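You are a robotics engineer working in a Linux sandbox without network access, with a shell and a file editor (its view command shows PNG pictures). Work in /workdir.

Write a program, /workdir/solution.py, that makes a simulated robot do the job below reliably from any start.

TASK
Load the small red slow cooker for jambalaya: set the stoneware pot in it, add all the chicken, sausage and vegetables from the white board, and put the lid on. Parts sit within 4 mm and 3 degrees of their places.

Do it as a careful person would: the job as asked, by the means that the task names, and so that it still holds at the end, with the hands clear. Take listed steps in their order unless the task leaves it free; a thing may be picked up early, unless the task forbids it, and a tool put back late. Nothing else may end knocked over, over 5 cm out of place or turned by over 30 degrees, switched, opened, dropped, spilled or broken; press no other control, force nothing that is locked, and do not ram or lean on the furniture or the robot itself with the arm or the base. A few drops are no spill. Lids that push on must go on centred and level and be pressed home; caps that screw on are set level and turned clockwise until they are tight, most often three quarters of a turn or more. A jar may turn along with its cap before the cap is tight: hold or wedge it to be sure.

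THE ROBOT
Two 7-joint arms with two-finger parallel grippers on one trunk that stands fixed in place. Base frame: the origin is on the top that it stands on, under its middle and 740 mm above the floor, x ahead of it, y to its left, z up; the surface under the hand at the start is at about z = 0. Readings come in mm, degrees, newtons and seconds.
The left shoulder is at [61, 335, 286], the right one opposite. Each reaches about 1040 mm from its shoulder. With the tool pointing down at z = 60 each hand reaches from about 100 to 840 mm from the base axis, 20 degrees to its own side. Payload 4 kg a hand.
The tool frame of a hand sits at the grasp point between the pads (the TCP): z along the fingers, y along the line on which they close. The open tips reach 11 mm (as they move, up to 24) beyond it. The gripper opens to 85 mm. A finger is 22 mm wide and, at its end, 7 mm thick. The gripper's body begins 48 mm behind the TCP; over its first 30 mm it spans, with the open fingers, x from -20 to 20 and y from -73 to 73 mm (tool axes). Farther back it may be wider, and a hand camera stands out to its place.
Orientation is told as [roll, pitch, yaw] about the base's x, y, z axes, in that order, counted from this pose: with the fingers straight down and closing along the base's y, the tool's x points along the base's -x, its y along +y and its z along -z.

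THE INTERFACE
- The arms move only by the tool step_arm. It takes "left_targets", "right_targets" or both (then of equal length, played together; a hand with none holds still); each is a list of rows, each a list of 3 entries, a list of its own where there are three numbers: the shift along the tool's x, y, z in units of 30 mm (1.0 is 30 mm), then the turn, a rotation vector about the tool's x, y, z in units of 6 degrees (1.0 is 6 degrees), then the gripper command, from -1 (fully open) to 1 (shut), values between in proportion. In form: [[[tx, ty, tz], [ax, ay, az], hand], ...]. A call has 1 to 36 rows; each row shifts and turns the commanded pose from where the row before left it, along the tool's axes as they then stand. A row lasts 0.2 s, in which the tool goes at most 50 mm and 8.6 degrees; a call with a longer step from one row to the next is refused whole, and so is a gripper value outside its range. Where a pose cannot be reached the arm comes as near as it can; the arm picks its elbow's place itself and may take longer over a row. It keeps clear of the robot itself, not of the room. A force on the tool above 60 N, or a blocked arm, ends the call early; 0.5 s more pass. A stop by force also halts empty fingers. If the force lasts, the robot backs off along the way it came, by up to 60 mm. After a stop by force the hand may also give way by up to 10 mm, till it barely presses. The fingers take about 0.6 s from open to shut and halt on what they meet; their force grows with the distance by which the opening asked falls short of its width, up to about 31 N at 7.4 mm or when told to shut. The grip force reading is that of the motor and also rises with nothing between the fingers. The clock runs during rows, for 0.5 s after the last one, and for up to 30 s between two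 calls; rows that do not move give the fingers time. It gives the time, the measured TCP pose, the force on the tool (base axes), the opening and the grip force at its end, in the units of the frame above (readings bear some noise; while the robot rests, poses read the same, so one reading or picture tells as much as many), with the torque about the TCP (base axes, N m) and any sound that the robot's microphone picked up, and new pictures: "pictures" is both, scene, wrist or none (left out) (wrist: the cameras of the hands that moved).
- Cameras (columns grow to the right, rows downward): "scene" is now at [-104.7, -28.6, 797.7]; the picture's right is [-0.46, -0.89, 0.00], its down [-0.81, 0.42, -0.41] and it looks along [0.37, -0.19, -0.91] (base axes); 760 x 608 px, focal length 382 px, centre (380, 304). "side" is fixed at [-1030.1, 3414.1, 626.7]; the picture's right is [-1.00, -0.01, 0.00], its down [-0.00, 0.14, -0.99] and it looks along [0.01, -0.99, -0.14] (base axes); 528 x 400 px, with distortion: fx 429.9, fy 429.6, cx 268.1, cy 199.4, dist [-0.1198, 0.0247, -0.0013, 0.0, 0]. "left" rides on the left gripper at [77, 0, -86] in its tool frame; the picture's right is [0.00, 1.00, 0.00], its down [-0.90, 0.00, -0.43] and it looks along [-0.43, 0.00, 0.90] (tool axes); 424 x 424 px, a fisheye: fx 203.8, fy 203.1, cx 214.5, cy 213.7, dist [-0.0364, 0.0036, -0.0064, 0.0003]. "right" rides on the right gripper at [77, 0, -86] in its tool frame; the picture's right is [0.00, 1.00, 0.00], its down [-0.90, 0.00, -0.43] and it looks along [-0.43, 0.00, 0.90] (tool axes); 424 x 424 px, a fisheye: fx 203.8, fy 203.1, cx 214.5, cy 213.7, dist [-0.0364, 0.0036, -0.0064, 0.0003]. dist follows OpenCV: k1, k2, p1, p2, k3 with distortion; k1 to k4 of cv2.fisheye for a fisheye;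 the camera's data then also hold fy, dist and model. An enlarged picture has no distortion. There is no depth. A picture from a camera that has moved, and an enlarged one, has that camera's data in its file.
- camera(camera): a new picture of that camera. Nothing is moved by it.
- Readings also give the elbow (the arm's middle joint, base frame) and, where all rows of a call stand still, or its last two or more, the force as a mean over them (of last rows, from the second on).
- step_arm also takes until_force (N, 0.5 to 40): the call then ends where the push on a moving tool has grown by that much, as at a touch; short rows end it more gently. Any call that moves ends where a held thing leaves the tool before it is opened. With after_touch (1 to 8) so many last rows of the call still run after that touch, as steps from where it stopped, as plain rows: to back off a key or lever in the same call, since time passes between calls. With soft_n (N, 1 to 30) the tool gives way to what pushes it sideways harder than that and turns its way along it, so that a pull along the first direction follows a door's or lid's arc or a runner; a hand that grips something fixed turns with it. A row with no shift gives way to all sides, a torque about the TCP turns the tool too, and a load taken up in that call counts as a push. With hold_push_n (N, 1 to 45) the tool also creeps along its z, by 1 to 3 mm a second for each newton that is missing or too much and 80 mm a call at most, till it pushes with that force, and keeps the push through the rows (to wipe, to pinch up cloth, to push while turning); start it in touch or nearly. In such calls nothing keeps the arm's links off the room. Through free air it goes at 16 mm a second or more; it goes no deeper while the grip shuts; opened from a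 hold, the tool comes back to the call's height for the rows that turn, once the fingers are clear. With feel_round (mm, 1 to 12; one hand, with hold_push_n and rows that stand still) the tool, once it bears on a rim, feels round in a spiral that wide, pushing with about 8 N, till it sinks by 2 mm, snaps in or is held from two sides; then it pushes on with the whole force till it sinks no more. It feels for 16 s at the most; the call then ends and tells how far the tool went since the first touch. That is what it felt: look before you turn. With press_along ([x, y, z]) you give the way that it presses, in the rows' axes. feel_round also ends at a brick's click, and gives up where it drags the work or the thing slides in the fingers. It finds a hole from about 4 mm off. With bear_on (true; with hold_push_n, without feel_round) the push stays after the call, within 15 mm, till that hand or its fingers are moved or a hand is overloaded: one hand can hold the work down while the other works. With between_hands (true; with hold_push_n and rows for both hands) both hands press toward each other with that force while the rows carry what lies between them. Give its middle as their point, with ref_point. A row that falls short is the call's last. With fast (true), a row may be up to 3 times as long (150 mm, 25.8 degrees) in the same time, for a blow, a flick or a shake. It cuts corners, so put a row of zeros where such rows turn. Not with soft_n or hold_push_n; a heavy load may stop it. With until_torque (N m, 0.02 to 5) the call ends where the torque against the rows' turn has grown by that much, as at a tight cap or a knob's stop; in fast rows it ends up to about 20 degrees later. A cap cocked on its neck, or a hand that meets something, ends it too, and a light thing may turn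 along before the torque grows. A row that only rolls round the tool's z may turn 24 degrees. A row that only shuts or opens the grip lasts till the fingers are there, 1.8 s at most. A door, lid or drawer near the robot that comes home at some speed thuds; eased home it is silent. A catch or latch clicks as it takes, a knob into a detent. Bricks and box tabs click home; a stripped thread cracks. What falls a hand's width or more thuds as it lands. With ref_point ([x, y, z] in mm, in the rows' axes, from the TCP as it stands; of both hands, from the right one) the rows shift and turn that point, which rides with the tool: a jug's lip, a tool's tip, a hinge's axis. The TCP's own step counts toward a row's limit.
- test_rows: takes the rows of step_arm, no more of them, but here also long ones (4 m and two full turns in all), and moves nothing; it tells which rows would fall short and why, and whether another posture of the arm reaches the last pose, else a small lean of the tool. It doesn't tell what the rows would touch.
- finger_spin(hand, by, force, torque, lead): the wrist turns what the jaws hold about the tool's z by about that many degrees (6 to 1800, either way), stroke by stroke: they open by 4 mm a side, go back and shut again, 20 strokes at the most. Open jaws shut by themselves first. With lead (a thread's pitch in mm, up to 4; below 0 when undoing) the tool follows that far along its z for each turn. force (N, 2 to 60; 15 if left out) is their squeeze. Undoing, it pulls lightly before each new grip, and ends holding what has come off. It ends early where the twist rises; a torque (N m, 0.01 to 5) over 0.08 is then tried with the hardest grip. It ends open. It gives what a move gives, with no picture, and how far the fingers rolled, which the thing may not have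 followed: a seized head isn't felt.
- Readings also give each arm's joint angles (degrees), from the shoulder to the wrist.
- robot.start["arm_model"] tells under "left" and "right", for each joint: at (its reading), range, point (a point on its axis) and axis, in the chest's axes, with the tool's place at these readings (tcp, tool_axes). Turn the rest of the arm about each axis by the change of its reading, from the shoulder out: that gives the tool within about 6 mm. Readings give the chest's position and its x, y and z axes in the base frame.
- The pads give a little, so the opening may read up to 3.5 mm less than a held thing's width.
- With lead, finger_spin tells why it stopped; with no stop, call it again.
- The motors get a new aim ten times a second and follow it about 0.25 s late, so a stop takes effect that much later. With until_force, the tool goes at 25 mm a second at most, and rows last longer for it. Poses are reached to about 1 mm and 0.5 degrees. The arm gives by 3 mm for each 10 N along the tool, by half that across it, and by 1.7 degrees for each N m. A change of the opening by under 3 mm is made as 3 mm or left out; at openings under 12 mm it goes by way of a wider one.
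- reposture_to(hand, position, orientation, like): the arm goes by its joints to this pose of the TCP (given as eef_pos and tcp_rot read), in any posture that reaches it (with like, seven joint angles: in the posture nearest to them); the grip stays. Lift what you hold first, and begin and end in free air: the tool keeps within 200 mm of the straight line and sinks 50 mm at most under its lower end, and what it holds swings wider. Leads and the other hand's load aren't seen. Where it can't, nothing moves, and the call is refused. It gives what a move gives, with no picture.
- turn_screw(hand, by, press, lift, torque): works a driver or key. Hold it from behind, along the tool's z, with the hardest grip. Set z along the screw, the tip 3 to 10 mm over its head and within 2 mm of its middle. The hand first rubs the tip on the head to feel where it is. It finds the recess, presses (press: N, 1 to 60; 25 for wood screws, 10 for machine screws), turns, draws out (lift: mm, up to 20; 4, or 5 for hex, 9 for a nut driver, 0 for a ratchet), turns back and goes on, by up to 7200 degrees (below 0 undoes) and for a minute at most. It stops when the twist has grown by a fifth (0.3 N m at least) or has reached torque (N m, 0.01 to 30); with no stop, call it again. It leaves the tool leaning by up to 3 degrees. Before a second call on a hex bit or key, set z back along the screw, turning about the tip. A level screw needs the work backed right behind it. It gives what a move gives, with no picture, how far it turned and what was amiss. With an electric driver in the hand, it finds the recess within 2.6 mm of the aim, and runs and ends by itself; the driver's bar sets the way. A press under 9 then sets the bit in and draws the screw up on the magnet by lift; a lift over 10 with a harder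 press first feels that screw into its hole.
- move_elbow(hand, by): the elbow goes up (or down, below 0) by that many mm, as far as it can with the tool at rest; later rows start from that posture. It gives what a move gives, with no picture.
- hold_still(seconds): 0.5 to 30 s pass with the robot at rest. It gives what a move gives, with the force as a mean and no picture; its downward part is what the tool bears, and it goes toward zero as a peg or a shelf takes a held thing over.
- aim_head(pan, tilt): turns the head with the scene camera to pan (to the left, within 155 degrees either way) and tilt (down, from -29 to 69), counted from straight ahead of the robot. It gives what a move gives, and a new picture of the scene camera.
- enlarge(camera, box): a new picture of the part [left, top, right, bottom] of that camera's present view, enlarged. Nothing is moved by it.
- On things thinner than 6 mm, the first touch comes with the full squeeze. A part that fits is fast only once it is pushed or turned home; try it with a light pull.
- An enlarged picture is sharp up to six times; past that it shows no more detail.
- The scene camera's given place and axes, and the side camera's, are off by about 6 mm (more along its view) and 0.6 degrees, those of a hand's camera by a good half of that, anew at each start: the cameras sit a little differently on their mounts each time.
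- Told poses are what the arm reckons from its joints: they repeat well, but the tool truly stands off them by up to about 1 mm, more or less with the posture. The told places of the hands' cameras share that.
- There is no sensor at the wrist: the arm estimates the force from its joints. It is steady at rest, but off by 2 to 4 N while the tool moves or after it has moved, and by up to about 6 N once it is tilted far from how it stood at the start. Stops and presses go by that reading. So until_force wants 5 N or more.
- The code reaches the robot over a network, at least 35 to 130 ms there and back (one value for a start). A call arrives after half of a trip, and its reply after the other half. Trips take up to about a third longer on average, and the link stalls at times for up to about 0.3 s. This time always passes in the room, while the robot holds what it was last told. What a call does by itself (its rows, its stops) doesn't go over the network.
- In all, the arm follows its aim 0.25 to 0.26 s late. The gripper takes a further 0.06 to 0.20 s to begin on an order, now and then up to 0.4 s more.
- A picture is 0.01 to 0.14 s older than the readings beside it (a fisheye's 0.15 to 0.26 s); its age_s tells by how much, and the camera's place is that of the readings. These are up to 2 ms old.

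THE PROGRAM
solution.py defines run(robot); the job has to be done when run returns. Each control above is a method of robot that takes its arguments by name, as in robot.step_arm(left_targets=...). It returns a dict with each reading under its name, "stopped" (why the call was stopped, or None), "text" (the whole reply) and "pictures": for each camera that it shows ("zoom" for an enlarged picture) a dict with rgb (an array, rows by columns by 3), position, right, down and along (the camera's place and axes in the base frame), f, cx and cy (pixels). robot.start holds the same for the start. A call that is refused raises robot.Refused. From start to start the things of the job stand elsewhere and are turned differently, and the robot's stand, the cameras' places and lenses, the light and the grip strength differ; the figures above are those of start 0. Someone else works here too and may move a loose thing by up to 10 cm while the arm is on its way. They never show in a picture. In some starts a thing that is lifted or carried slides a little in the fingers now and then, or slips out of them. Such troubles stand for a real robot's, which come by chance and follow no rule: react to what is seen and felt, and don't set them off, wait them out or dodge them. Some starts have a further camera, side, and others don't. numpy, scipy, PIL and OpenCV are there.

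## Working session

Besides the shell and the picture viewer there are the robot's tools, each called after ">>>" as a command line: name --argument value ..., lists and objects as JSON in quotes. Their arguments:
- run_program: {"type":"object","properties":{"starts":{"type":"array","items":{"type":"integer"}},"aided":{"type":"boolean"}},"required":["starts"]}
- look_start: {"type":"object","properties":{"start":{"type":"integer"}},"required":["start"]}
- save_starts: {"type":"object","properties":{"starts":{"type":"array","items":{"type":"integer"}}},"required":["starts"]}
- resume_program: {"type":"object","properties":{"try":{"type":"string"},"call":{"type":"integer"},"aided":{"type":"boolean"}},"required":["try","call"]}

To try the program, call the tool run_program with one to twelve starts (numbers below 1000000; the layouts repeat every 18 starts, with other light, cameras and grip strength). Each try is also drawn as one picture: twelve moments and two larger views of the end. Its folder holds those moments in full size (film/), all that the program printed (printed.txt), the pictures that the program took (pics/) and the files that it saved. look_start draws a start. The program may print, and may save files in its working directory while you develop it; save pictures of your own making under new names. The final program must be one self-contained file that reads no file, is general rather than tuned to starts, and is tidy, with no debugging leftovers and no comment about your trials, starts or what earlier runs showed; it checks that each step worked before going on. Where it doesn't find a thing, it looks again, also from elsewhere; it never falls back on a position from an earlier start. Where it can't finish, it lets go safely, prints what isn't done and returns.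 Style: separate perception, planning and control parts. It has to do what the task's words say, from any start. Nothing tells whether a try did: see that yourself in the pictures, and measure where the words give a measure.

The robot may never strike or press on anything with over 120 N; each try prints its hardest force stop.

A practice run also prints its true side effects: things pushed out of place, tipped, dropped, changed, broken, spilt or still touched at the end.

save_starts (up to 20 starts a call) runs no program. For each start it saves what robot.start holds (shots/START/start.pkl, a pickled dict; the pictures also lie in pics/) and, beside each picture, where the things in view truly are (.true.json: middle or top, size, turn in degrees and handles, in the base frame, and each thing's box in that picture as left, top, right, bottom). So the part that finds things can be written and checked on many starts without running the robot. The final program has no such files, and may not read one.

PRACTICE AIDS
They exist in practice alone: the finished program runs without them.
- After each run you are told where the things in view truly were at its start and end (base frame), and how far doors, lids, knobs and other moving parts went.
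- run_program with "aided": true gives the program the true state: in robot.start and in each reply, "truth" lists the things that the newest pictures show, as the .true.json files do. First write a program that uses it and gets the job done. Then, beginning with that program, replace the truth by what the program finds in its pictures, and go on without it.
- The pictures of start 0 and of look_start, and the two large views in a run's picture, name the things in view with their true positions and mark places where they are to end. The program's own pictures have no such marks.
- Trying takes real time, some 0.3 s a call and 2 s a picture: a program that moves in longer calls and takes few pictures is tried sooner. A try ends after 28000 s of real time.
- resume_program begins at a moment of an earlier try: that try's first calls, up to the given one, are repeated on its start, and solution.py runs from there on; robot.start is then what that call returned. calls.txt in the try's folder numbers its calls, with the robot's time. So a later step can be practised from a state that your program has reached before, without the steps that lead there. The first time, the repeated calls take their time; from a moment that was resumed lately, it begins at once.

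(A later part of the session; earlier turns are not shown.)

```bash
cd /workdir && cat src/4_task.py
```

```text
# ---------------------------------------------------------------------------
# The job
# ---------------------------------------------------------------------------

ALL_YAWS = range(0, 360, 30)


class Worker:
    """Both arms and what is known of the scene: gets the hands about, and finds and measures things."""

    def __init__(self, robot):
        self.link = Link(robot)
        self.arms = [Arm(self.link, side) for side in SIDES]
        self.overviews = [View(robot.start["pictures"][arm.side], arm.camera) for arm in self.arms]
        self.scene = Scene(find_walls(self.overviews))
        self.parked, self.calibrated = set(), set()
        self.surveys = []

    def other(self, arm):
        return self.arms[1 - self.arms.index(arm)]

    def nearest_arm(self, vessel):
        return min(self.arms, key=lambda arm: level_distance(arm.kin.shoulder, vessel.centre))

    def fixtures(self):
        return Obstacles(self.scene, [arm.kin.column() for arm in self.arms])

    def planner(self, arm, without=None, balls=(), opening=None):
        other = self.other(arm)
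        body = [other.kin.column()] + [part[0] for part in other.kin.balls(other.q[None], other.opening)]
        return Planner(arm.kin, Obstacles(self.scene, body + list(balls), without), opening or arm.opening)

    def plan_to(self, arm, poses, costs=0.0, safe=SAFE_HEIGHT):
        routes = [[pose] for pose in poses]
        return self.planner(arm).choose(arm.q, routes, costs + np.zeros(len(poses)), wanted=30.0, safe=safe)

    def begin(self, arm, plan):
        """Brings the hand to the first pose of a plan."""
        if plan is None:
            raise Failure("there is no free way for the arm")
        self.parked.discard(arm)
        arm.sync()
        trouble = arm.approach(plan)
        if trouble or plan.score<3: show(arm,f'  begin path {len(plan.path)} score {plan.score:.1f} {trouble}')  #D
        if trouble:
            raise Failure(f"the {arm.side} arm was stopped ({trouble})")

    def park(self, arm):
        """Folds the arm up on its own side."""
        if arm not in self.parked:
            azimuths = np.sign(arm.kin.shoulder[1]) * np.arange(0, 91, 10.0)
            poses = [Pose(at_height(arm.kin.shoulder + 290 * heading(a), 330), pointing_down(a + 180))
                     for a in azimuths]
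            with contextlib.suppress(Failure):
                self.begin(arm, self.plan_to(arm, poses, -0.2 * np.abs(azimuths), safe=330))
                self.parked.add(arm)

    def look_at(self, arm, target, distance, yaws=ALL_YAWS, leans=(0, 12, 25), safe=SAFE_HEIGHT):
        """A view of the target from as nearly straight above as can be; None if the arm can't get there."""
        self.park(self.other(arm))
        fixtures, plans = self.fixtures(), []
        for lean in leans:
            poses = [pose for pose in look_poses(target, distance, lean, yaws)
                     if not lean or fixtures.in_sight(pose.p + pose.R @ CAMERA_AT, target + 10 * UP)]
            plan = poses and self.plan_to(arm, poses, 0.4 * lean, safe)
            plans += [plan] if plan else []
            if plan and plan.score > 8 - 0.4 * lean:
                break
        try:
            self.begin(arm, max(plans, key=lambda plan: plan.score, default=None))
        except Failure:
            return None
        return arm.look()

    def survey(self):
        """Looks the whole table over, from other places each time, and lists what is there."""
        scene, views = self.scene, []
        shift = (0, -110, 60, -50)[len(self.surveys) % 4]
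        xs, y = [170 + 0.4 * shift, 420 + 0.4 * shift], 330.0 + shift
        while True:
            for x in xs:
                view = self.look_at(self.arms[int(y < -60)], np.array([x, y, 0]), 470, leans=(0,), safe=330)
                views += [view] if view else []
            scene.walls = find_walls(self.overviews + views)
            last = scene.walls[1] + 180
            if y < last + 60:
                break
            xs, y = xs[::-1], max(y - 230, last)
        self.surveys.append(views)
        self.overviews += views
        scene.leaflets = find_leaflets(self.overviews, scene.walls[0])
        scene.find_vessels(views)
        if scene.cooker:
            pieces = [piece for view in views for piece in self.sightings(view, Grid.around(view.eye, 360, 2.0))]
            scene.food = []
            scene.note(sorted((p for p in pieces if p.slant < 36), key=lambda p: -p.slant))
        report(self)  #D

    def sightings(self, view, grid):
        fixtures = self.fixtures()
        return [piece for piece in find_pieces(view, grid, self.scene.cooker)
                if fixtures.in_the_open(piece.centre) and fixtures.in_sight(view.eye, piece.centre)]

    def look_round(self, arm, rim, vessel, doubt, sides=()):
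        """Looks at a rim from above its middle and its sides, which places it and calibrates the camera."""
        top, circles = vessel.centre + rim.z * UP, []
        across = bearing(vessel.centre - arm.kin.shoulder) + np.arange(60, 121, 15)
        stations = [(0, 225, across), *[(110 * heading(yaw), 285, ALL_YAWS) for yaw in sides], (0, 225, across + 180)]
        for aside, distance, yaws in stations:
            view = self.look_at(arm, top + aside, distance, yaws, leans=(0,))
            circle = view and find_circle(view, rim, vessel.centre[2], top)
            if circle:
                top = circle.centre
                circles.append(circle)
        foot = calibrate(arm.camera, circles, rim, vessel.centre, doubt) if len(circles) > len(sides) / 2 else None
        if foot is None:
            raise Failure("the views of the cooker don't agree")
        self.calibrated.add(arm)
        return foot, [circle.view for circle in circles]

    def measure_cooker(self, arm):
        cooker = self.scene.cooker
        guess = rough_yaw(self.surveys[-1], cooker.centre, COOKER_RIM, COOKER_HANDLES)
        for yaw in (guess, guess + 90):
            cooker.centre, views = self.look_round(arm, COOKER_RIM, cooker, 100.0, (yaw, yaw + 180))
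            cooker.yaw = find_yaw(views, cooker.centre, COOKER_RIM, COOKER_HANDLES)
            check(self,'cooker',cooker)  #D
            if cooker.yaw is not None:
                return
        raise Failure("the cooker's handles don't show")

    def measure_pot(self, arm):
        """Looks down at the pot, from farther off if it isn't seen at once."""
        for distance in (245, 330, 245):
            known = self.scene.pot
            view = self.look_at(arm, known.centre + POT_TOP * UP, distance)
            pot = view and find_pot(view, known.centre)
            if pot:
                self.scene.place_pot(pot)
                check(self,'pot',pot)  #D
                if level_distance(pot.centre, known.centre) < 25 and pot.yaw is not None:
                    return
        raise Failure("the pot is not seen")

    def persist(self, step, tries):
        """Runs step(number of the try); after a failure it looks the table over and starts anew."""
        for number in range(tries - 1):
            try:
                return step(number)
            except Failure:
                print('FAILED',step.__name__,sys.exc_info()[1])  #D
                self.survey()
        return step(tries - 1)


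class PotSetting:
    """Sets the pot into the cooker, centred and with its lugs over the cooker's handles."""

    def __init__(self, worker):
        self.worker, self.scene = worker, worker.scene

    def put_in(self, tries):
        if not (self.scene.cooker and self.scene.pot):
            raise Failure("the cooker or the pot is not found")
        arm = self.worker.nearest_arm(self.scene.pot)
        if not self.scene.pot_is_in:
            self.worker.measure_cooker(arm)
            self.worker.measure_pot(arm)
            self.carry(arm, recheck=tries < 3)
        self.worker.measure_pot(arm)

    def carry(self, arm, recheck):
        pot, cooker = self.scene.pot, self.scene.cooker
        arm.grip(50)
        plan = self.worker.planner(arm, without=pot).choose(arm.q, *pot_routes(pot, cooker), fingers=False)
        self.worker.begin(arm, plan)
        before, grip, *aloft, lowest = plan.route[:9]
        print('pot plan',round(plan.score,1),'aside',round(wrap(bearing(grip.p-pot.centre)-pot.yaw,180)))  #D
        if recheck and not stands_there(arm.look(), POT_RIM, pot):
            raise Failure("the pot is not where it was seen")
        if arm.feel(grip, speed=25) > 3 or not 15 < arm.grip(0, 4) < 25:
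            arm.let_go(50, before)
            raise Failure("the pot's rim is not gripped")
        show(arm,f'pot grip {arm.reading("grasp_force")}')  #D
        passed, trouble = [], None
        while aloft and not trouble:
            passed.append(aloft.pop(0))
            trouble = arm.move(passed[-1], speed=60, spin=18)
            print('   carry',arm.width,arm.reading('force'))  #D
            if not trouble and not 15 < arm.width < 25:
                trouble = "the pot sags in the fingers"
        show(arm,'pot over')  #D
        if not trouble and recheck and not stands_there(arm.look(), COOKER_RIM, cooker):
            trouble = "the cooker is not where it was seen"
        if not trouble and arm.feel(lowest.shifted(-12 * UP), slack=22, force=8) > 22:
            trouble = "the pot doesn't go into the cooker"
        if not arm.holds:
            arm.let_go(50, backed(arm.aim, 80))
            raise Failure("the pot has slipped from the fingers")
        if trouble:
            arm.move(*passed[::-1], speed=60, spin=18)
            arm.feel(grip.shifted(-3 * UP), slack=12)
            arm.let_go(50, backed(arm.aim, 90))
            raise Failure(trouble)
        tilted, opened, leaned, clear, away = pot_release(Pose(arm.aim.p, lowest.R))
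        arm.move(tilted, speed=10, spin=4, rest=2)
        arm.move(opened, speed=10, opening=34, rest=2)
        arm.move(leaned, clear, speed=8, spin=5)
        arm.move(away, speed=60)
        self.scene.pot = Vessel(cooker.centre + POT_SEAT * UP, cooker.yaw)

    def is_true(self, tolerance):
        pot, cooker = self.scene.pot, self.scene.cooker
        print('align',round(level_distance(pot.centre, cooker.centre),1),round(wrap(pot.yaw - cooker.yaw, 180),1))  #D
        return (level_distance(pot.centre, cooker.centre) < 2.0 * tolerance
                and abs(wrap(pot.yaw - cooker.yaw, 180)) < 1.3 * tolerance)

    def align(self):
        """Slides the seated pot by a lug till it sits true."""
        if self.scene.cooker.yaw is None:
            raise Failure("the cooker's handles are hidden under the pot")
        arm = self.worker.nearest_arm(self.scene.pot)
        for tolerance in (1.0, 1.0, 1.0, 1.3, 1.3):
            if self.is_true(tolerance):
                return
            arm.grip(66)
            routes = lug_routes(self.scene.pot, self.scene.cooker)
            plan = self.worker.planner(arm, without=self.scene.pot).choose(arm.q, *routes, fingers=False)
            self.worker.begin(arm, plan)
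            _, pinch, *slide, _ = plan.route
            if arm.feel(pinch) < 3 and 36 < arm.grip(0, 3) < 50:
                arm.move(*slide, speed=12, spin=6, rest=2)
            arm.let_go(66, backed(arm.aim, 60))
            self.worker.measure_pot(arm)
        if not self.is_true(1.8):
            raise Failure("the pot doesn't stay true in the cooker")


class FoodAdding:
    """Brings the food into the pot, piece by piece in the recipe's order."""

    TRIES = 6

    def __init__(self, worker):
        self.worker, self.scene = worker, worker.scene
        self.added, self.tried = [], []

    def add_all(self):
        for kind, count in RECIPE.items():
            self.add_listed([kind])
            for _ in range(2):
                if self.added.count(kind) < count:
                    self.worker.survey()
                    self.add_listed([kind])
        for _ in range(3):
            count = len(self.added)
            self.worker.survey()
            self.add_listed(list(RECIPE))
            if len(self.added) == count:
                break
        if len(self.added) < sum(RECIPE.values()) and self.scene.food:
            raise Failure("a piece of food can't be picked up")

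    def tries_at(self, piece):
        return sum(level_distance(piece.centre, place) < 25 for place in self.tried)

    def add_listed(self, kinds):
        while len(self.tried) < 10 * self.TRIES:
            pieces = [p for p in self.scene.food if p.kind in kinds and self.tries_at(p) < self.TRIES]
            if not pieces:
                return
            piece = min(pieces, key=lambda p: (kinds.index(p.kind), p.centre[1]))
            tries = self.tries_at(piece)
            self.tried.append(piece.centre)
            with contextlib.suppress(Failure):
                self.add(piece, kinds, tries)

    def add(self, piece, kinds, tries):
        arm = self.arm_for(piece)
        if tries >= 4:
            arm = self.worker.other(arm)
        if arm not in self.worker.calibrated:
            self.worker.look_round(arm, POT_RIM, self.scene.pot, 0.7)
        print('piece',piece.kind,piece.centre,arm.side,'tries',tries,'t',arm.link.latest['time_s'])  #D
        piece = self.inspect(arm, piece, tries)
        if piece is None or piece.kind not in kinds:
            print('  not confirmed',piece and piece.kind)  #D
            return
        route = self.pick(arm, piece, tries)
        try:
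            self.drop(arm)
            self.added.append(piece.kind)
        finally:
            if arm.holds:
                self.put_back(arm, piece, route)

    def arm_for(self, piece):
        """The arm that set the pot, unless the other one has clearly more room at the piece."""
        usual = self.worker.nearest_arm(self.scene.pot)
        grips = [route[1] for route in piece_routes(piece, (0, -25, 25), (0,))[0]]
        drops = [Pose(self.scene.pot.centre + 90 * UP, pointing_down(yaw)) for yaw in ALL_YAWS]

        def room(arm):
            postures = arm.kin.postures(grips, rolls=(-30, 0, 30))[0]
            if not len(postures) or not len(arm.kin.postures(drops)[0]):
                return -np.inf
            obstacles = Obstacles(self.scene, [self.worker.other(arm).kin.column()])
            return Planner(arm.kin, obstacles, 50).room(postures).max()

        return max(self.worker.arms, key=lambda arm: min(room(arm), 20) + 6 * (arm is usual))

    def inspect(self, arm, piece, tries):
        """Looks closely at a listed piece and renews the list around it. Returns its new sighting, or None."""
        yaws = [yaw + 135 * tries for yaw in range(-90, 91, 30)] if tries else ALL_YAWS
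        view = self.worker.look_at(arm, piece.centre, 220, yaws)
        if view is None:
            raise Failure("the piece can't be looked at")
        seen = self.worker.sightings(view, Grid.around(piece.centre, 170, 1.25))
        seen.sort(key=lambda p: -level_distance(p.centre, piece.centre))
        self.scene.food.remove(piece)
        self.scene.note([p for p in seen if level_distance(p.centre, piece.centre) < 135])
        return seen[-1] if seen and level_distance(seen[-1].centre, piece.centre) < 20 else None

    def plan_pick(self, arm, piece, tries):
        """The best way to take the piece, upright if there is room, and its width there. Later tries vary it."""
        neighbours = [np.array([(*p.centre, FOOD_R)]) for p in self.scene.food if p is not piece]
        planner, choices = self.worker.planner(arm, balls=neighbours), []
        for pitches, rolls in (((0,), (0,)), ((-24, -12, 12, 24), (0,)), ((-42, -30, 0, 30, 42), (-10, 0, 10))):
            routes, costs, widths = piece_routes(piece, pitches, rolls)
            costs += np.random.default_rng(tries).uniform(-tries, tries, len(costs))
            plan = planner.choose(arm.q, routes, costs, wanted=12.0)
            choices += [(plan, widths[plan.index])] if plan else []
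            if plan and plan.score > 4:
                break
        return max(choices, key=lambda choice: choice[0].score, default=(None, None))

    def pick(self, arm, piece, tries):
        arm.grip(50)
        plan, width = self.plan_pick(arm, piece, tries)
        self.worker.begin(arm, plan)
        before, grip, lifted, away = plan.route
        print('  grasp',piece.centre,'slant',round(piece.slant),'score',round(plan.score,1),'width',round(width),'tcp',grip.p,'lean',round(np.degrees(np.arccos(min(1,-grip.R[2,2])))));check(self.worker,'piece',piece)  #D
        if tries < 2:
            seen = find_pieces(arm.look(), Grid.around(piece.centre, 70, 1.25), self.scene.cooker)
            if not any(level_distance(p.centre, piece.centre) < 14 for p in seen):
                raise Failure("the piece is not where it was seen")
        opening = max(width + 18, arm.opening)
        arm.move(backed(grip, 36), speed=100, opening=opening)
        if arm.feel(grip, speed=25, force=6) > 4:
            arm.move(before, speed=80)
            raise Failure("the fingers don't get down beside the piece")
        if not arm.pinch(width):
            arm.let_go(opening, before)
            raise Failure("the piece is not gripped")
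        arm.move(lifted, away, speed=80)
        if not arm.holds:
            raise Failure("the piece has slipped from the fingers")
        self.scene.food.remove(piece)
        return plan.route

    def hover(self, arm):
        """Carries the piece over the middle of the pot. Returns the view from there."""
        for recheck in (True, False):
            pot = self.scene.pot
            poses = [Pose(at_height(pot.centre, SAFE_HEIGHT + 30), pointing_down(yaw)) for yaw in ALL_YAWS]
            self.worker.begin(arm, self.worker.plan_to(arm, poses))
            view = arm.look()
            if not recheck or stands_there(view, POT_RIM, pot):
                return view
            self.worker.measure_pot(arm)

    def drop(self, arm):
        contents = find_contents(self.hover(arm), self.scene.pot)
        opening = arm.width + 12
        routes = drop_routes(self.scene.pot, contents)
        plan = self.worker.planner(arm, opening=opening).choose(arm.q, *routes, wanted=10.0)
        self.worker.begin(arm, plan)
        above, low = plan.route
        arm.move(backed(low, 25), speed=120)
        arm.feel(low, slack=25, speed=25, force=5)
        print('  drop',low.p-self.scene.pot.centre,'score',round(plan.score,1),'contents',len(contents),'w',arm.width,arm.reading('grasp_force'))  #D
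        held = arm.holds
        arm.let_go(opening, above)
        if not held:
            raise Failure("the piece has slipped from the fingers")

    def put_back(self, arm, piece, route):
        before, grip, lifted, away = route
        self.worker.begin(arm, self.worker.planner(arm).choose(arm.q, [[away, lifted]], [0.0]))
        arm.move(lifted, grip.shifted(2 * UP), speed=60)
        arm.let_go(arm.width + 12, before)
        self.scene.note([piece])


class LidClosing:
    """Lays the lid into the pot's recess."""

    def __init__(self, worker):
        self.worker, self.scene = worker, worker.scene

    def put_on(self, tries):
        if not self.scene.lid:
            raise Failure("the lid is not found")
        arm = self.worker.nearest_arm(self.scene.pot)
        self.worker.measure_pot(arm)
        self.measure(arm)
        self.carry(arm, recheck=tries < 3)
        view = self.measure(arm)
        pot = trace_circle(view, POT_RIM, self.scene.pot.centre)
        print('lid on',pot and self.scene.lid.centre-pot.centre)  #D
        if not pot or level_distance(pot.centre, self.scene.lid.centre) > 3.8:
            raise Failure("the lid is not in the middle of the pot")

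    def measure(self, arm):
        """Looks down at the lid, on the table or on the pot. Returns the view."""
        known = self.scene.lid.centre
        view = self.worker.look_at(arm, known, 240)
        circle = view and (trace_circle(view, LID_BAND, known) if known[2] > POT_SEAT else find_lid(view, known))
        if not circle or circle.share < 0.3:
            raise Failure("the lid is not seen")
        self.scene.lid = Vessel(at_height(circle.centre, known[2]))
        check(self.worker,'lid',self.scene.lid)  #D
        return view

    def carry(self, arm, recheck):
        lid, pot = self.scene.lid, self.scene.pot
        arm.grip(55)
        plan = self.worker.planner(arm, without=lid).choose(arm.q, *lid_routes(lid, pot))
        self.worker.begin(arm, plan)
        before, grip, aloft, over, seated = plan.route
        if recheck and not stands_there(arm.look(), LID_BAND if lid.centre[2] > POT_SEAT else LID_RIM, lid):
            raise Failure("the lid is not where it was seen")
        arm.move(backed(grip, 25), speed=100)
        if arm.feel(grip) > 4 or not 24 < arm.grip(0, 3) < 33:
            arm.let_go(55, before)
            raise Failure("the lid's knob is not gripped")
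        trouble = arm.move(aloft, over, speed=90, spin=20)
        place = pot.centre + POT_LEDGE * UP
        if not trouble:
            band = trace_circle(arm.look(), LID_BAND, place + over.p - seated.p, reach=10)
            print('  in hand',band and (band.centre-place,band.share,band.radius))  #D
            if band and band.share > 0.3 and level_distance(band.centre, place) < 10:
                seated = seated.shifted((place - band.centre) * [1, 1, 0])
            arm.move(Pose(at_height(seated.p, over.p[2]), seated.R), speed=20)
            if arm.feel(seated.shifted(-5 * UP), slack=9, speed=12, force=6) > 9.5:
                trouble = "the lid doesn't sink into the pot"
        if not arm.holds:
            arm.let_go(55, backed(arm.aim, 40))
            raise Failure("the lid has slipped from the fingers")
        if trouble:
            arm.move(Pose(at_height(arm.aim.p, aloft.p[2]), arm.aim.R), aloft, speed=90, spin=20)
            arm.feel(grip.shifted(-3 * UP), slack=12, speed=25)
            arm.let_go(55, before)
            raise Failure(trouble)
        arm.let_go(55, backed(seated, 60))
        self.scene.lid = Vessel(place)


def run(robot):
    worker = Worker(robot)
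    pot, food, lid = PotSetting(worker), FoodAdding(worker), LidClosing(worker)
    undone = ["setting the pot in", "adding the food", "putting the lid on"]
    try:
        worker.survey()
        worker.persist(pot.put_in, 5)
        try:
            pot.align()
            undone.remove("setting the pot in")
        except Failure as failure:
            print(f"The pot may not sit true, as {failure}.")
        food.add_all()
        undone.remove("adding the food")
        missing = sum(RECIPE.values()) - len(food.added)
        if missing > 0:
            print(f"{missing} piece(s) of the recipe were not seen going in, and none is left on the table.")
        worker.persist(lid.put_on, 5)
        undone.remove("putting the lid on")
    except (Failure, robot.Refused) as failure:
        print(f"Stopped, as {failure}.")
    for arm in worker.arms:
        worker.park(arm)
    print(f"Not done: {', '.join(undone)}." if undone else "The cooker is loaded.")
    print('end',worker.link.latest['time_s'],food.added)  #D
```

```bash
cd /workdir && cat src/1_perception.py
```

```text
# ---------------------------------------------------------------------------
# Perception
# ---------------------------------------------------------------------------

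# Colours are told as (light, pink, cool): log ratios, counted from the table's wood.
COLOUR_AXES = np.array([[1 / 3, 1 / 3, 1 / 3], [0.86, -1.37, 0.51], [-0.51, -0.35, 0.86]], np.float32)
LIGHT, PINK, COOL = range(3)
NEUTRAL = 0.33  # how cool grey, white and black things are


class Camera:
    """What is learnt about a hand camera: how it sits on its mount, and its colour cast."""

    def __init__(self):
        self.mount, self.wood = np.zeros(6), None

    def balance(self, colours):
        """The colour of the wood among these pixels: the peak that has a neutral peak beside it."""
        colours = colours[colours[:, LIGHT] > 3]
        if self.wood is None:
            edges = np.arange(-1, 1, 0.01)
            counts = ndimage.gaussian_filter(np.histogram2d(*colours[:, 1:].T, bins=(edges, edges))[0], (2, 4))
            paired = counts * np.roll(counts, -round(NEUTRAL / 0.01), 1)
            self.wood = np.r_[4.2, edges[list(np.unravel_index(paired.argmax(), paired.shape))]]
        wood = self.wood
        for _ in range(3):
            near = np.linalg.norm(colours[:, 1:] - wood[1:], axis=1) < 0.1
            if near.mean() > 0.05:
                wood = np.median(colours[near], 0)
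        return wood


class View:
    """A picture of a hand camera, and where it was taken from."""

    # Beyond this angle the lens shows nothing; from this slope on, the gripper may be in the way.
    FIELD, GRIPPER_SLOPE = 1.03, 0.12

    def __init__(self, picture, camera):
        self.camera = camera
        self.told = Pose(np.array(picture["position"], float), Rotation.from_matrix(
            np.stack([picture["right"], picture["down"], picture["along"]], 1)).as_matrix())
        self.focal = np.array([picture["f"], picture["fy"]])
        self.middle, self.dist = np.array([picture["cx"], picture["cy"]]), np.array(picture["dist"])
        rgb = cv2.GaussianBlur(np.asarray(picture["rgb"], np.float32), (0, 0), 0.7)
        colours = np.log(rgb + 3) @ COLOUR_AXES.T
        self.colours = (colours - camera.balance(colours[::3, ::3].reshape(-1, 3))).astype(np.float32)

    def pose(self, mount=None):
        mount = self.camera.mount if mount is None else mount
        twist = Rotation.from_rotvec(mount[3:], degrees=True).as_matrix()
        return Pose(self.told.p + self.told.R @ mount[:3], self.told.R @ twist)

    @property
    def eye(self):
        return self.pose().p

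    def sights(self, points):
        """Directions to the points, in the camera's axes."""
        pose = self.pose()
        return unit((points - pose.p) @ pose.R)

    def sample(self, points, whole=False):
        """Colours seen toward an array (rows, columns, 3) of points; NaN where there is no clear view."""
        sight = self.sights(points)
        angle = np.arccos(np.clip(sight[..., 2:], -1, 1))
        bent = angle * (1 + sum(k * angle ** (2 * i + 2) for i, k in enumerate(self.dist)))
        pixels = (self.middle + self.focal * bent * sight[..., :2] / np.maximum(np.sin(angle), 1e-9)).astype(np.float32)
        colours = cv2.remap(self.colours, pixels[..., 0], pixels[..., 1], cv2.INTER_LINEAR)
        colours[(angle[..., 0] > self.FIELD) | (not whole) & (sight[..., 1] > self.GRIPPER_SLOPE)] = np.nan
        return colours

    def on_level(self, sights, z, mount=None):
        """Where the sights meet a level plane."""
        pose = self.pose(mount)
        rays = sights @ pose.R.T
        return pose.p + rays * ((z - pose.p[2]) / rays[..., 2:])


class Grid:
    """Square cells on a level plane; rows run along x and columns along y."""

    def __init__(self, low, high, step):
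        self.step = step
        self.xs, self.ys = (np.arange(a, b + step / 2, step) for a, b in zip(low, high))
        self.shape = len(self.xs), len(self.ys)

    @classmethod
    def around(cls, centre, reach, step):
        return cls(np.array(centre[:2]) - reach, np.array(centre[:2]) + reach, step)

    def points(self, z):
        return np.stack([*np.meshgrid(self.xs, self.ys, indexing="ij"), np.full(self.shape, float(z))], -1)

    def place(self, row, column, z):
        return np.array([self.xs[0] + row * self.step, self.ys[0] + column * self.step, z])

    def ring(self, inner, outer):
        """Kernel of the cells between two radii."""
        n = int(outer / self.step)
        r = np.hypot(*np.mgrid[-n:n + 1, -n:n + 1]) * self.step
        return ((r >= inner) & (r <= outer)).astype(np.float32)


TABLE = Grid((-100, -1250), (950, 900), 5.0)


def is_wood(colours):
    return (np.abs(colours[..., PINK]) < 0.1) & (np.abs(colours[..., COOL]) < 0.14) & (colours[..., LIGHT] > -0.9)


def is_white(colours):
    return (np.abs(colours[..., PINK]) < 0.12) & (np.abs(colours[..., COOL] - NEUTRAL) < 0.17) & (colours[..., LIGHT] > -0.8)


def is_black(colours):
    return (colours[..., LIGHT] < -1.3) | (colours[..., LIGHT] < -0.45) & (np.abs(colours[..., COOL] - NEUTRAL) < 0.2)


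def is_glass(colours):
    return (np.abs(colours[..., PINK]) < 0.1) & (np.abs(colours[..., COOL] - 0.16) < 0.12) & (colours[..., LIGHT] > -0.9)


def is_blue(colours):
    return (colours[..., COOL] > 0.48) & (colours[..., PINK] < 0) & (colours[..., LIGHT] > -1)


def warmth(colours):
    """Zero on all neutral things, light or dark, so that blurred edges of wood keep their place."""
    return np.exp(colours[..., LIGHT]) * (NEUTRAL - colours[..., COOL])


def brightness(colours):
    return np.exp(colours[..., LIGHT])


def backdrop(colours):
    """Higher on wood and on white things than on black ones, even where those shine."""
    return warmth(colours) / NEUTRAL + 0.6 * brightness(colours)


def mean_over(values, seen, kernel):
    """Mean of the values over the seen cells under a kernel, and the share of it that is seen."""
    def total(a):
        return cv2.filter2D(a.astype(np.float32), -1, kernel / kernel.sum(), borderType=cv2.BORDER_CONSTANT)
    share = total(seen)
    return total(np.where(seen, values, 0)) / np.maximum(share, 1e-3), share


def peaks(score, least, apart):
    """Rows and columns of the local maxima, best first."""
    rows, columns = np.nonzero((score > least) & (score == ndimage.maximum_filter(score, apart)))
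    order = np.argsort(-score[rows, columns])
    return list(zip(rows[order], columns[order]))


@dataclass
class Rim:
    """The edge of a round thing: its inside passes the test, and the signal rises outside it."""
    radius: float
    z: float
    test: callable
    signal: callable


@dataclass
class Tabs:
    """A pair of black handles, by where their sides show best."""
    radii: tuple
    z: float
    width: float


COOKER_RIM, COOKER_HANDLES = Rim(114.0, 116.5, is_white, warmth), Tabs((119.0, 129.0), 75.0, 58.0)
POT_RIM, POT_LUGS = Rim(107.4, 92.5, is_black, backdrop), Tabs((113.0, 123.0), 96.0, 50.0)
LID_RIM, LID_BAND = Rim(97.0, 3.0, is_glass, warmth), Rim(91.2, 5.0, is_black, brightness)


@dataclass
class Vessel:
    """A round thing: the middle of its foot, and the direction of its handles."""
    centre: np.ndarray
    yaw: float = None


@dataclass
class Circle:
    """A level circle as traced in one view."""
    view: View
    centre: np.ndarray
    radius: float
    sights: np.ndarray
    share: float


def fit_circle(points, centre, radius, stiffness):
    """Robust circle through level points; its radius is drawn toward the given one."""
    guess = np.r_[centre[:2], radius]
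    for scale in (6, 4, 3, 2, 1.5, 1.5, 1.5):
        offsets = points[:, :2] - guess[:2]
        misfit = np.linalg.norm(offsets, axis=1) - guess[2]
        weights = 1 / (1 + (misfit / scale) ** 2) ** 2
        J = np.c_[unit(offsets), np.ones(len(points))]
        guess = guess + np.linalg.solve(J.T @ (J * weights[:, None]) + np.diag([0.01, 0.01, stiffness]),
                                        J.T @ (weights * misfit) + [0, 0, stiffness * (radius - guess[2])])
    return at_height(guess, centre[2]), guess[2], np.abs(misfit)


def trace_circle(view, rim, foot, reach=16.0):
    """Follows the rim of a thing that stands near this place; None if too little of it shows."""
    spokes, centre, size = heading(np.arange(0, 360, 2.0)), foot + rim.z * UP, rim.radius
    pixel = np.linalg.norm(centre - view.eye) / view.focal[0]
    for span in (reach, max(5.0, 3 * pixel), max(4.0, 2.5 * pixel)):
        radii = size + np.arange(-span - 6, span + 6.1, 0.25)
        profiles = rim.signal(view.sample(centre + spokes[:, None] * radii[:, None]))
        rises = ndimage.gaussian_filter(profiles, (0.5, 2.5 * pixel), order=(0, 1), mode=("wrap", "nearest"))[:, 24:-24]
        seen = np.isfinite(rises).all(1)
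        if seen.sum() < 30:
            return None
        rises = rises[seen]
        strong = rises.max(1) > 0.35 * np.percentile(rises.max(1), 70)
        points = (centre + spokes[seen] * radii[24:-24][rises.argmax(1), None])[strong]
        if len(points) < 20:
            return None
        centre, size, misfit = fit_circle(points, centre, rim.radius, stiffness=3.0)
    good = misfit < max(1.0, 0.7 * pixel)
    return Circle(view, centre, size, view.sights(points[good]), good.mean() * len(points) / len(spokes))


def find_circle(view, rim, base=0.0, near=None, within=140.0):
    """The rim of a thing that stands at this height, or None."""
    grid = TABLE if near is None else Grid.around(near, within + rim.radius + 30, 4.0)
    colours = view.sample(grid.points(base + rim.z))
    seen = np.isfinite(colours[..., 0])
    inside, share = mean_over(rim.test(colours), seen, grid.ring(0.6 * rim.radius, rim.radius - 2))
    outside, _ = mean_over(is_wood(colours), seen, grid.ring(rim.radius + 3, rim.radius + 16))
    score = inside * (inside + outside) * np.clip(share / 0.6, 0, 1)
    circles = [trace_circle(view, rim, grid.place(*peak, base)) for peak in peaks(score, 0.6, 15)[:4]]
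    circles = [c for c in circles if c and c.share > 0.25 and abs(c.radius - rim.radius) < 0.045 * rim.radius]
    return max(circles, key=lambda c: c.share, default=None)


def agreed_vessel(circles, rim):
    """The thing whose rim most of these circles show, or None."""
    circles = [c for c in circles if c]
    groups = [[b for b in circles if np.linalg.norm(a.centre - b.centre) < 20] for a in circles]
    best = max(groups, key=lambda group: sum(c.share ** 2 for c in group), default=[])
    if sum(c.share for c in best) < 0.45:
        return None
    weights = [c.share ** 2 / np.sum((c.view.eye - c.centre) ** 2) for c in best]
    return Vessel(np.average([c.centre for c in best], 0, weights) - rim.z * UP)


def stands_there(view, rim, vessel):
    """Whether a view, even a slanting or partly blocked one, shows the rim where it is thought to be."""
    circle = trace_circle(view, rim, vessel.centre)
    print('  stands',circle and (round(circle.share,2),circle.centre-vessel.centre,round(circle.radius,1)))  #D
    return bool(circle) and circle.share > 0.1 and level_distance(circle.centre, vessel.centre) < 7


def find_walls(views):
    """How far the table is seen to reach, ahead and to the right."""
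    wood = np.any([ndimage.binary_opening(is_wood(v.sample(TABLE.points(0), whole=True)), iterations=2)
                   for v in views], 0)
    labels, count = ndimage.label(wood)
    wood &= (np.bincount(labels.ravel()) > 250)[labels]
    wood[TABLE.xs < 60] = False
    return TABLE.xs[wood.sum(1) >= 8].max(), TABLE.ys[wood.sum(0) >= 8].min()


def calibrate(camera, circles, rim, foot, doubt):
    """Finds how the camera sits on its mount from its views of one rim, whose foot is known to within doubt.

    Gives the foot as it then comes out, or None if the views don't agree.
    """
    z, radius = foot[2] + rim.z, rim.radius

    def misfits(x):
        return [np.linalg.norm(c.view.on_level(c.sights, z, x[:6])[:, :2] - x[6:], axis=1) - radius for c in circles]

    def residuals(x):
        return np.concatenate([m * np.sqrt(2 / len(m)) / 0.6 for m in misfits(x)]
                              + [x[:3] / [2.5, 2.5, 5.0], x[3:6] / 0.35, (x[6:] - foot[:2]) / doubt])

    x = optimize.least_squares(residuals, np.r_[np.zeros(6), foot[:2]]).x
    print('  calib',len(circles),np.round(x,2).tolist(),[round(float(np.sqrt(np.mean(m ** 2))),2) for m in misfits(x)])  #D
    if max(np.sqrt(np.mean(m ** 2)) for m in misfits(x)) > 1.5:
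        return None
    camera.mount = x[:6]
    return at_height(x[6:], foot[2])


def rough_yaw(views, foot, rim, tabs):
    """Direction of a pair of tabs, which look black from wherever the rim leaves them in sight."""
    angles, radius = np.arange(0, 360, 2.0), tabs.radii[1] - 3
    points = foot + tabs.z * UP + radius * heading(angles)
    black, seen = np.zeros(len(angles)), np.zeros(len(angles))
    for view in views:
        colours = view.sample(points[None])[0]
        passing = points + (view.eye - points) * (rim.z - tabs.z) / (view.eye[2] - points[0, 2])
        clear = np.isfinite(colours[:, 0]) & (np.linalg.norm((passing - foot)[:, :2], axis=1) > rim.radius + 3)
        weight = clear / np.sum((view.eye - points) ** 2, 1) ** 2
        black += weight * ((colours[:, LIGHT] < -1) | (colours[:, LIGHT] < 0.1) & (colours[:, COOL] > 0.17))
        seen += weight
    share = np.where(seen > 0, black / np.maximum(seen, 1e-30), 0.4)
    steps = round(np.degrees(tabs.width / radius) / 2)
    score = ndimage.uniform_filter1d(share, steps, mode="wrap")
    score -= 0.3 * (np.roll(score, steps) + np.roll(score, -steps))
    return angles[(score + np.roll(score, len(angles) // 2)).argmax()]


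def trace_tab(view, foot, yaw, tabs):
    """Direction of a tab from the middle of its vessel, by its two sides; None if they don't show."""
    offsets = np.arange(-tabs.width / 2 - 24, tabs.width / 2 + 24, 0.25)
    points = (foot + tabs.z * UP + np.linspace(*tabs.radii, 12)[:, None, None] * heading(yaw)
              + offsets[:, None] * heading(yaw + 90))
    rises = ndimage.gaussian_filter1d(backdrop(view.sample(points)).mean(0), 5, order=1, mode="nearest")
    if not np.isfinite(rises).all():
        return None
    first, second = np.meshgrid(np.arange(len(offsets)), np.arange(len(offsets)), indexing="ij")
    fits = np.abs(offsets[second] - offsets[first] - tabs.width) < 5
    strength = np.where(fits, np.sqrt(np.maximum(-rises[first], 0) * np.maximum(rises[second], 0)), 0)
    if strength.max() < 0.006:
        return None
    sides = offsets[list(np.unravel_index(strength.argmax(), strength.shape))]
    return yaw + np.degrees(np.arctan2(sides.mean(), np.mean(tabs.radii)))


def find_yaw(views, foot, rim, tabs):
    """Direction of a pair of tabs, each traced from the nearest view; None if they don't show or disagree."""
    rough, found = rough_yaw(views, foot, rim, tabs), []
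    for yaw in (rough, rough + 180):
        view = min(views, key=lambda v: level_distance(v.eye, foot + tabs.radii[0] * heading(yaw)))
        traced = trace_tab(view, foot, yaw, tabs)
        found += [] if traced is None else [traced - yaw]
    print('  yaw',rough,np.array(found))  #D
    return rough + np.mean(found) if found and np.ptp(found) < 3 else None


def find_pot(view, near):
    """The pot, from a view above it; None if it isn't at the height of the given place."""
    circle = find_circle(view, POT_RIM, near[2], near)
    print('  pot circle',circle and (round(circle.share,2),circle.centre,round(circle.radius,1)))  #D
    if circle is None or circle.share < 0.35:
        return None
    foot = at_height(circle.centre, near[2])
    return Vessel(foot, find_yaw([view], foot, POT_RIM, POT_LUGS))


def find_leaflets(views, back_wall):
    """Front edges (right end, left end) of the leaflets that stand before the back wall."""
    maps = np.array([view.sample(TABLE.points(0)) for view in views])
    seen = np.isfinite(maps[..., 0]).sum(0)
    wood = is_wood(maps).any(0)
    evidence = is_white(maps).sum(0) / np.maximum(seen, 1) * ~wood
    x, y = np.mgrid[-20:21, -56:57] * TABLE.step
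    scores, yaws = [], np.arange(-20, 21, 2.0)
    for yaw in yaws:
        behind, aside = (x * d[0] + y * d[1] for d in (heading(yaw), heading(yaw + 90)))
        face, front = (0 < behind) & (behind < 20), (-20 < behind) & (behind < 0)
        span, beyond = np.abs(aside) < LEAFLET_WIDTH / 2, np.abs(np.abs(aside) - LEAFLET_WIDTH / 2 - 15) < 15
        white, share = mean_over(evidence, seen > 0, face * span * 1.0)
        scores.append((white * mean_over(wood, seen > 0, front * span * 1.0)[0]
                       - 0.1 * mean_over(evidence, seen > 0, face * beyond * 1.0)[0]) * (share > 0.5))
    scores = np.array(scores) * (np.abs(TABLE.xs - back_wall + 200) < 110)[:, None]
    edges = []
    for row, column in peaks(scores.max(0), 0.3, 81):
        half = LEAFLET_WIDTH / 2 * heading(yaws[scores[:, row, column].argmax()] + 90)
        edges.append((TABLE.place(row, column, 0) - half, TABLE.place(row, column, 0) + half))
    return edges


def find_lid(view, near=None):
    """The rim of the glass lid, if that lies on the table with its black knob in the middle; or None."""
    circle = find_circle(view, LID_RIM, near=near)
    if circle is None:
        return None
    knob = view.sample(Grid.around(circle.centre, 5, 2.5).points(LID_TOP - 3))
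    return circle if is_black(knob).mean() > 0.6 else None


@dataclass(eq=False)
class Piece:
    """A piece of food as seen in one view, with its outline as offsets from its middle."""
    kind: str
    centre: np.ndarray
    outline: np.ndarray
    view: View

    @property
    def slant(self):
        """How far from straight down it was seen, in degrees."""
        return np.degrees(np.arctan2(level_distance(self.view.eye, self.centre), self.view.eye[2] - self.centre[2]))


# Pink and cool of each kind of food.
FOOD_TINTS = {"chicken": (0.22, 0.10), "sausage": (0.37, -0.06), "onion": (-0.03, 0.20),
              "pepper": (-0.82, 0.03), "celery": (-0.55, -0.27), "tomato": (0.70, -0.35)}


def food_masks(colours, step):
    """Cells of red, of green and of pale food. Pale food lies between the wood and the board around it."""
    light, pink, cool = np.moveaxis(colours, -1, 0)
    seen, plain = np.isfinite(light), np.abs(pink + 0.015) < 0.075
    window = np.ones((2 * int(45 / step) + 1,) * 2, np.float32)
    level, share = mean_over(cool, seen & plain & (np.abs(cool) < 0.12), window)
    wood = np.where(share > 0.04, level, 0)
    level, share = mean_over(cool - wood, seen & plain & (np.abs(cool - wood - NEUTRAL) < 0.09) & (light > -0.5), window)
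    board = np.where(share > 0.15, level, NEUTRAL + 0.03)
    pale = plain & (cool - wood > 0.105) & (cool - wood < board - 0.05) & (light > -0.6)
    return (pink > 0.115) & (light > -1.7), (pink < -0.25) & (cool < 0.3) & (light > -1.7), pale


def find_pieces(view, grid, cooker):
    """The pieces of food on the table and the board; what lies on the blue tray is not meant."""
    points = grid.points(FOOD_MIDDLE)
    smooth = cv2.GaussianBlur(view.sample(points), (0, 0), 1.2 / grid.step)
    outside = np.linalg.norm((points - cooker.centre)[..., :2], axis=2) > COOKER_R + 1
    masks, seen = [mask & outside for mask in food_masks(smooth, grid.step)], np.isfinite(smooth[..., 0])
    blue = mean_over(is_blue(smooth), seen & ~masks[0], grid.ring(28, 40))[0]
    cut_off = ndimage.binary_dilation(~seen, border_value=True, iterations=2)
    pieces = []
    for mask, pale in zip(masks, (False, False, True)):
        mask = cv2.morphologyEx(mask.astype(np.uint8), cv2.MORPH_OPEN, grid.ring(0, 5.5).astype(np.uint8))
        depth = cv2.distanceTransform(mask, cv2.DIST_L2, 5) * grid.step
        labels = ndimage.label(mask)[0]
        for label, box in enumerate(ndimage.find_objects(labels), 1):
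            cells = np.argwhere(labels[box] == label) + [box[0].start, box[1].start]
            if not 260 < len(cells) * grid.step ** 2 < (1300 if pale else 3200) or cut_off[tuple(cells.T)].any():
                continue
            for part in split_blob(cells, depth[tuple(cells.T)], grid.step):
                middle = part.mean(0)
                centre, offsets = grid.place(*middle, FOOD_MIDDLE), (part - middle) * grid.step
                radii = np.linalg.norm(offsets, axis=1)
                if radii.max() > 32 or blue[tuple(middle.round().astype(int))] > 0.55:
                    continue
                tint = np.median(smooth[tuple(part[radii < 10].T)], 0)[1:]
                kind = min(FOOD_TINTS, key=lambda k: np.linalg.norm(tint - FOOD_TINTS[k]))
                if pale and not stands_out(view, centre, tint):
                    continue
                pieces.append(Piece(kind, centre, cv2.convexHull(offsets.astype(np.float32))[:, 0], view))
    return pieces


def stands_out(view, centre, tint):
    """Whether a pale patch is a thing of its own: greener than what is around it, and unlike most of that."""
    around = view.sample(centre + np.linspace(22, 27, 4)[:, None, None] * heading(np.arange(0, 360, 6.0)))
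    around = around[np.isfinite(around[..., 0])]
    return tint[0] - np.median(around[:, PINK]) < -0.016 and np.mean(np.abs(around[:, COOL] - tint[1]) > 0.06) > 0.75


def split_blob(cells, depths, step):
    """Shares a blob's cells among the pieces that touch in it."""
    seeds, free = [], depths > 7
    while free.any():
        seeds.append(cells[free][depths[free].argmax()])
        free &= np.linalg.norm(cells - seeds[-1], axis=1) * step > 23
    if not seeds:
        return []
    nearest = np.linalg.norm(cells[:, None] - np.array(seeds), axis=2).argmin(1)
    return [cells[nearest == i] for i in range(len(seeds))]


def read_ground(view, points):
    """Shares of these points that are raised (board or tray), and that other food takes up."""
    colours = view.sample(points)
    return 1 - is_wood(colours).mean(), np.mean((colours[..., PINK] > 0.13) | (colours[..., PINK] < -0.3))


def find_contents(view, pot):
    """Places on the pot's floor that food takes up."""
    points = Grid.around(pot.centre, POT_INNER_R, 4.0).points(pot.centre[2] + POT_FLOOR + FOOD_MIDDLE)
    colours = view.sample(points)
    taken = (np.linalg.norm((points - pot.centre)[..., :2], axis=2) < POT_INNER_R - 8) & (colours[..., LIGHT] > -1.5)
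    taken &= (np.abs(colours[..., PINK]) > 0.16) | (colours[..., LIGHT] > -0.3)
    return points[ndimage.binary_opening(taken, np.ones((3, 3)))]


@dataclass
class Scene:
    """What is known of the room and of the things in it."""
    walls: tuple
    leaflets: list = field(default_factory=list)
    cooker: Vessel = None
    pot: Vessel = None
    lid: Vessel = None
    food: list = field(default_factory=list)

    @property
    def pot_is_in(self):
        return bool(self.pot) and self.pot.centre[2] > POT_SEAT / 2

    def place_pot(self, pot):
        """Lists the pot. If it is in the cooker and far from where that was, they have moved together."""
        self.pot = pot
        if self.pot_is_in and not (self.cooker and level_distance(pot.centre, self.cooker.centre) < 12):
            self.cooker = Vessel(at_height(pot.centre, 0))

    def find_vessels(self, views):
        """Lists the cooker, the pot and the lid from overviews; of what hasn't moved, the closer measure is kept."""
        def newer(known, found):
            return known if not found or known and np.linalg.norm(known.centre - found.centre) < 12 else found

        pots = [find_circle(view, POT_RIM, z) for view in views for z in (0, POT_SEAT)]
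        self.place_pot(newer(self.pot, agreed_vessel(pots, POT_RIM)))
        if not self.pot_is_in:
            self.cooker = newer(self.cooker, agreed_vessel([find_circle(v, COOKER_RIM) for v in views], COOKER_RIM))
        self.lid = newer(self.lid, agreed_vessel([find_lid(view) for view in views], LID_RIM))

    def note(self, pieces):
        """Lists pieces of food in place of their earlier sightings."""
        for piece in pieces:
            self.food = [p for p in self.food if level_distance(p.centre, piece.centre) > 20] + [piece]
```

```bash
cd /workdir && cat dbg.py lg.sh pic.py exp0.py mont.py; ls runs | tail -30
```

```text
np.set_printoptions(precision=1,suppress=True,linewidth=200,legacy='1.25')
STD=('time_s','left_','right_','chest','head pan','stops so')
def extra(r): return ' | '.join(l for l in r['text'].split('\n') if not l.startswith(STD) and 'joints allow' not in l)
def show(a,tag=''):
    r=a.link.latest;h=a.side
    print(tag,h[0],r['time_s'],r[h+'_eef_pos'],r[h+'_tcp_rot'],'err',np.round(a.aim.gap(a.pose),1),'F',r[h+'_force'],'M',r[h+'_moment'],'w',r[h+'_gripper_width'],'q',np.round(r[h+'_joint angles']).astype(int))
def truth(r,name):
    t=r.get('truth',[]);t=t['things'] if isinstance(t,dict) else t
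    return [a for a in t if name in a['name'] and 'size' in a]
def watch(link,control,reply):
    link.n=getattr(link,'n',0)+1
    if reply.get("pictures"): link.seen=reply;link.pics=getattr(link,"pics",[])+[link.n]
    x=extra(reply) if control!='camera' else ''
    if x and 'as much as was asked' not in x: print('    !',link.n,control,x[:260])
def check(job,what,v):
    r=job.link.seen;n={'cooker':'slow cooker','pot':'stoneware','lid':'small glass','piece':''}[what]
    T=truth(r,n);out=f'  {what} {v.centre} {getattr(v,"yaw",None) and round(v.yaw,1)}'
    if T:
        t=min(T,key=lambda t:level_distance(t['centre'],v.centre));c=np.array(t['centre'],float)
        if what=='cooker': c=c+8*heading(t['yaw']-90)
        out+=f" TRUE {t['name']} err {(v.centre-c)[:2]} z {t['foot_top_z']} yaw {t['yaw']} tilt {t['tilt']}"
        if getattr(v,'yaw',None) is not None: out+=f" yawerr {wrap(v.yaw-t['yaw'],180):.1f}"
    if T or what!='piece': print(out)
def report(job):
    s=job.scene;print('SURVEY t',job.link.latest['time_s'],s.walls,'leaf',[np.r_[a[:2],b[:2]].round() for a,b in s.leaflets],*[(n,getattr(s,n) and getattr(s,n).centre) for n in('cooker','pot','lid')])
    print('   ',len(s.food),*[f'{p.kind}({p.centre[0]:.0f},{p.centre[1]:.0f})' for p in sorted(s.food,key=lambda p:p.kind)])
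import builtins
def print(*a,**k):
    with open('log.txt','a') as f: builtins.print(*a,file=f,**k)
import sys
_add=FoodAdding.add
def _logged(self,*a):
    try: _add(self,*a)
    except Failure as f: print('FAILED piece',f);raise
FoodAdding.add=_logged
#!/bin/sh
# lg.sh run-prefix: the notable lines of each log
for d in /workdir/runs/$1_*; do echo "== $(basename $d)"; grep -h "${2:-FAILED\|  !\|not confirmed\|Stopped\|Not done\|may not\|not seen going\|^end\|begin path}" $d/log.txt | cut -c1-${W:-170}; done
import sys,glob,os,re
# pic.py rundir call [n]: the last n hand pictures taken before that call
d,c=sys.argv[1],int(sys.argv[2]);n=int(sys.argv[3]) if len(sys.argv)>3 else 1
calls=[l.split() for l in open(d+'/calls.txt')];k=sum(1 for x in calls if x[3]=='camera' and int(x[0])<=c)
fs=[f for f in sorted(glob.glob(d+'/pics/*.png'),key=lambda f:int(os.path.basename(f).split('_')[0])) if not os.path.basename(f).startswith('000')]
print(*fs[max(k-n,0):k])
def potline(link,tag=''):
    r=link.call('camera',camera='right');T=truth(r,'stoneware')
    if not T: r=link.call('camera',camera='scene');T=truth(r,'stoneware')
    t=T[0] if T else None;C=truth(r,'slow cooker')
    print('      pot',tag,t and (t['centre'],t['yaw'],'tilt',t['tilt'],[h[2] for h in t['handles']]),C and C[0]['centre']);return t
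def mk(robot):
    link=Link(robot)
    robot.start.setdefault('chest axes',np.eye(3).tolist())
    return link,Arm(link,'right')
def sh(a,tag=''):
    r=a.link.latest;h=a.side
    print(tag,r['time_s'],r[h+'_eef_pos'],r[h+'_tcp_rot'],'F',r[h+'_force'],'w',r[h+'_gripper_width'],r[h+'_grasp_force'])
import sys,cv2,numpy as np,os
out=sys.argv[1]; cols=int(sys.argv[2]); sc=float(sys.argv[3]); G=float(os.environ.get('G',1))
ims=[cv2.imread(f) for f in sys.argv[4:]]
ims=[cv2.resize(i,None,fx=sc,fy=sc,interpolation=cv2.INTER_CUBIC if sc>1 else cv2.INTER_AREA) for i in ims]
ims=[(255*(i/255.)**(1/G)).astype(np.uint8) for i in ims]
h=max(i.shape[0] for i in ims); w=max(i.shape[1] for i in ims)
rows=(len(ims)+cols-1)//cols
M=np.zeros((rows*h,cols*w,3),np.uint8)
for k,i in enumerate(ims):
    r,c=divmod(k,cols); M[r*h:r*h+i.shape[0],c*w:c*w+i.shape[1]]=i
    if os.environ.get('L'): cv2.putText(M,'/'.join(sys.argv[4+k].replace('/pics','').split('/')[-2:])[:-4],(c*w+3,r*h+12),0,.4,(0,255,255))
cv2.imwrite(out,M)
012_start11
012_start13
012_start19
012_start20
012_start21
012_start24
012_start26
012_start32
012_start35
012_start40
013_start0
013_start17
013_start5
014_start5
015_start16
015_start17
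015_start5
015_start7
016_start7
017_start7
018_start7
019_start7
020_start0
020_start1
020_start2
020_start3
020_start4
020_start6
020_start7
020_start8
```

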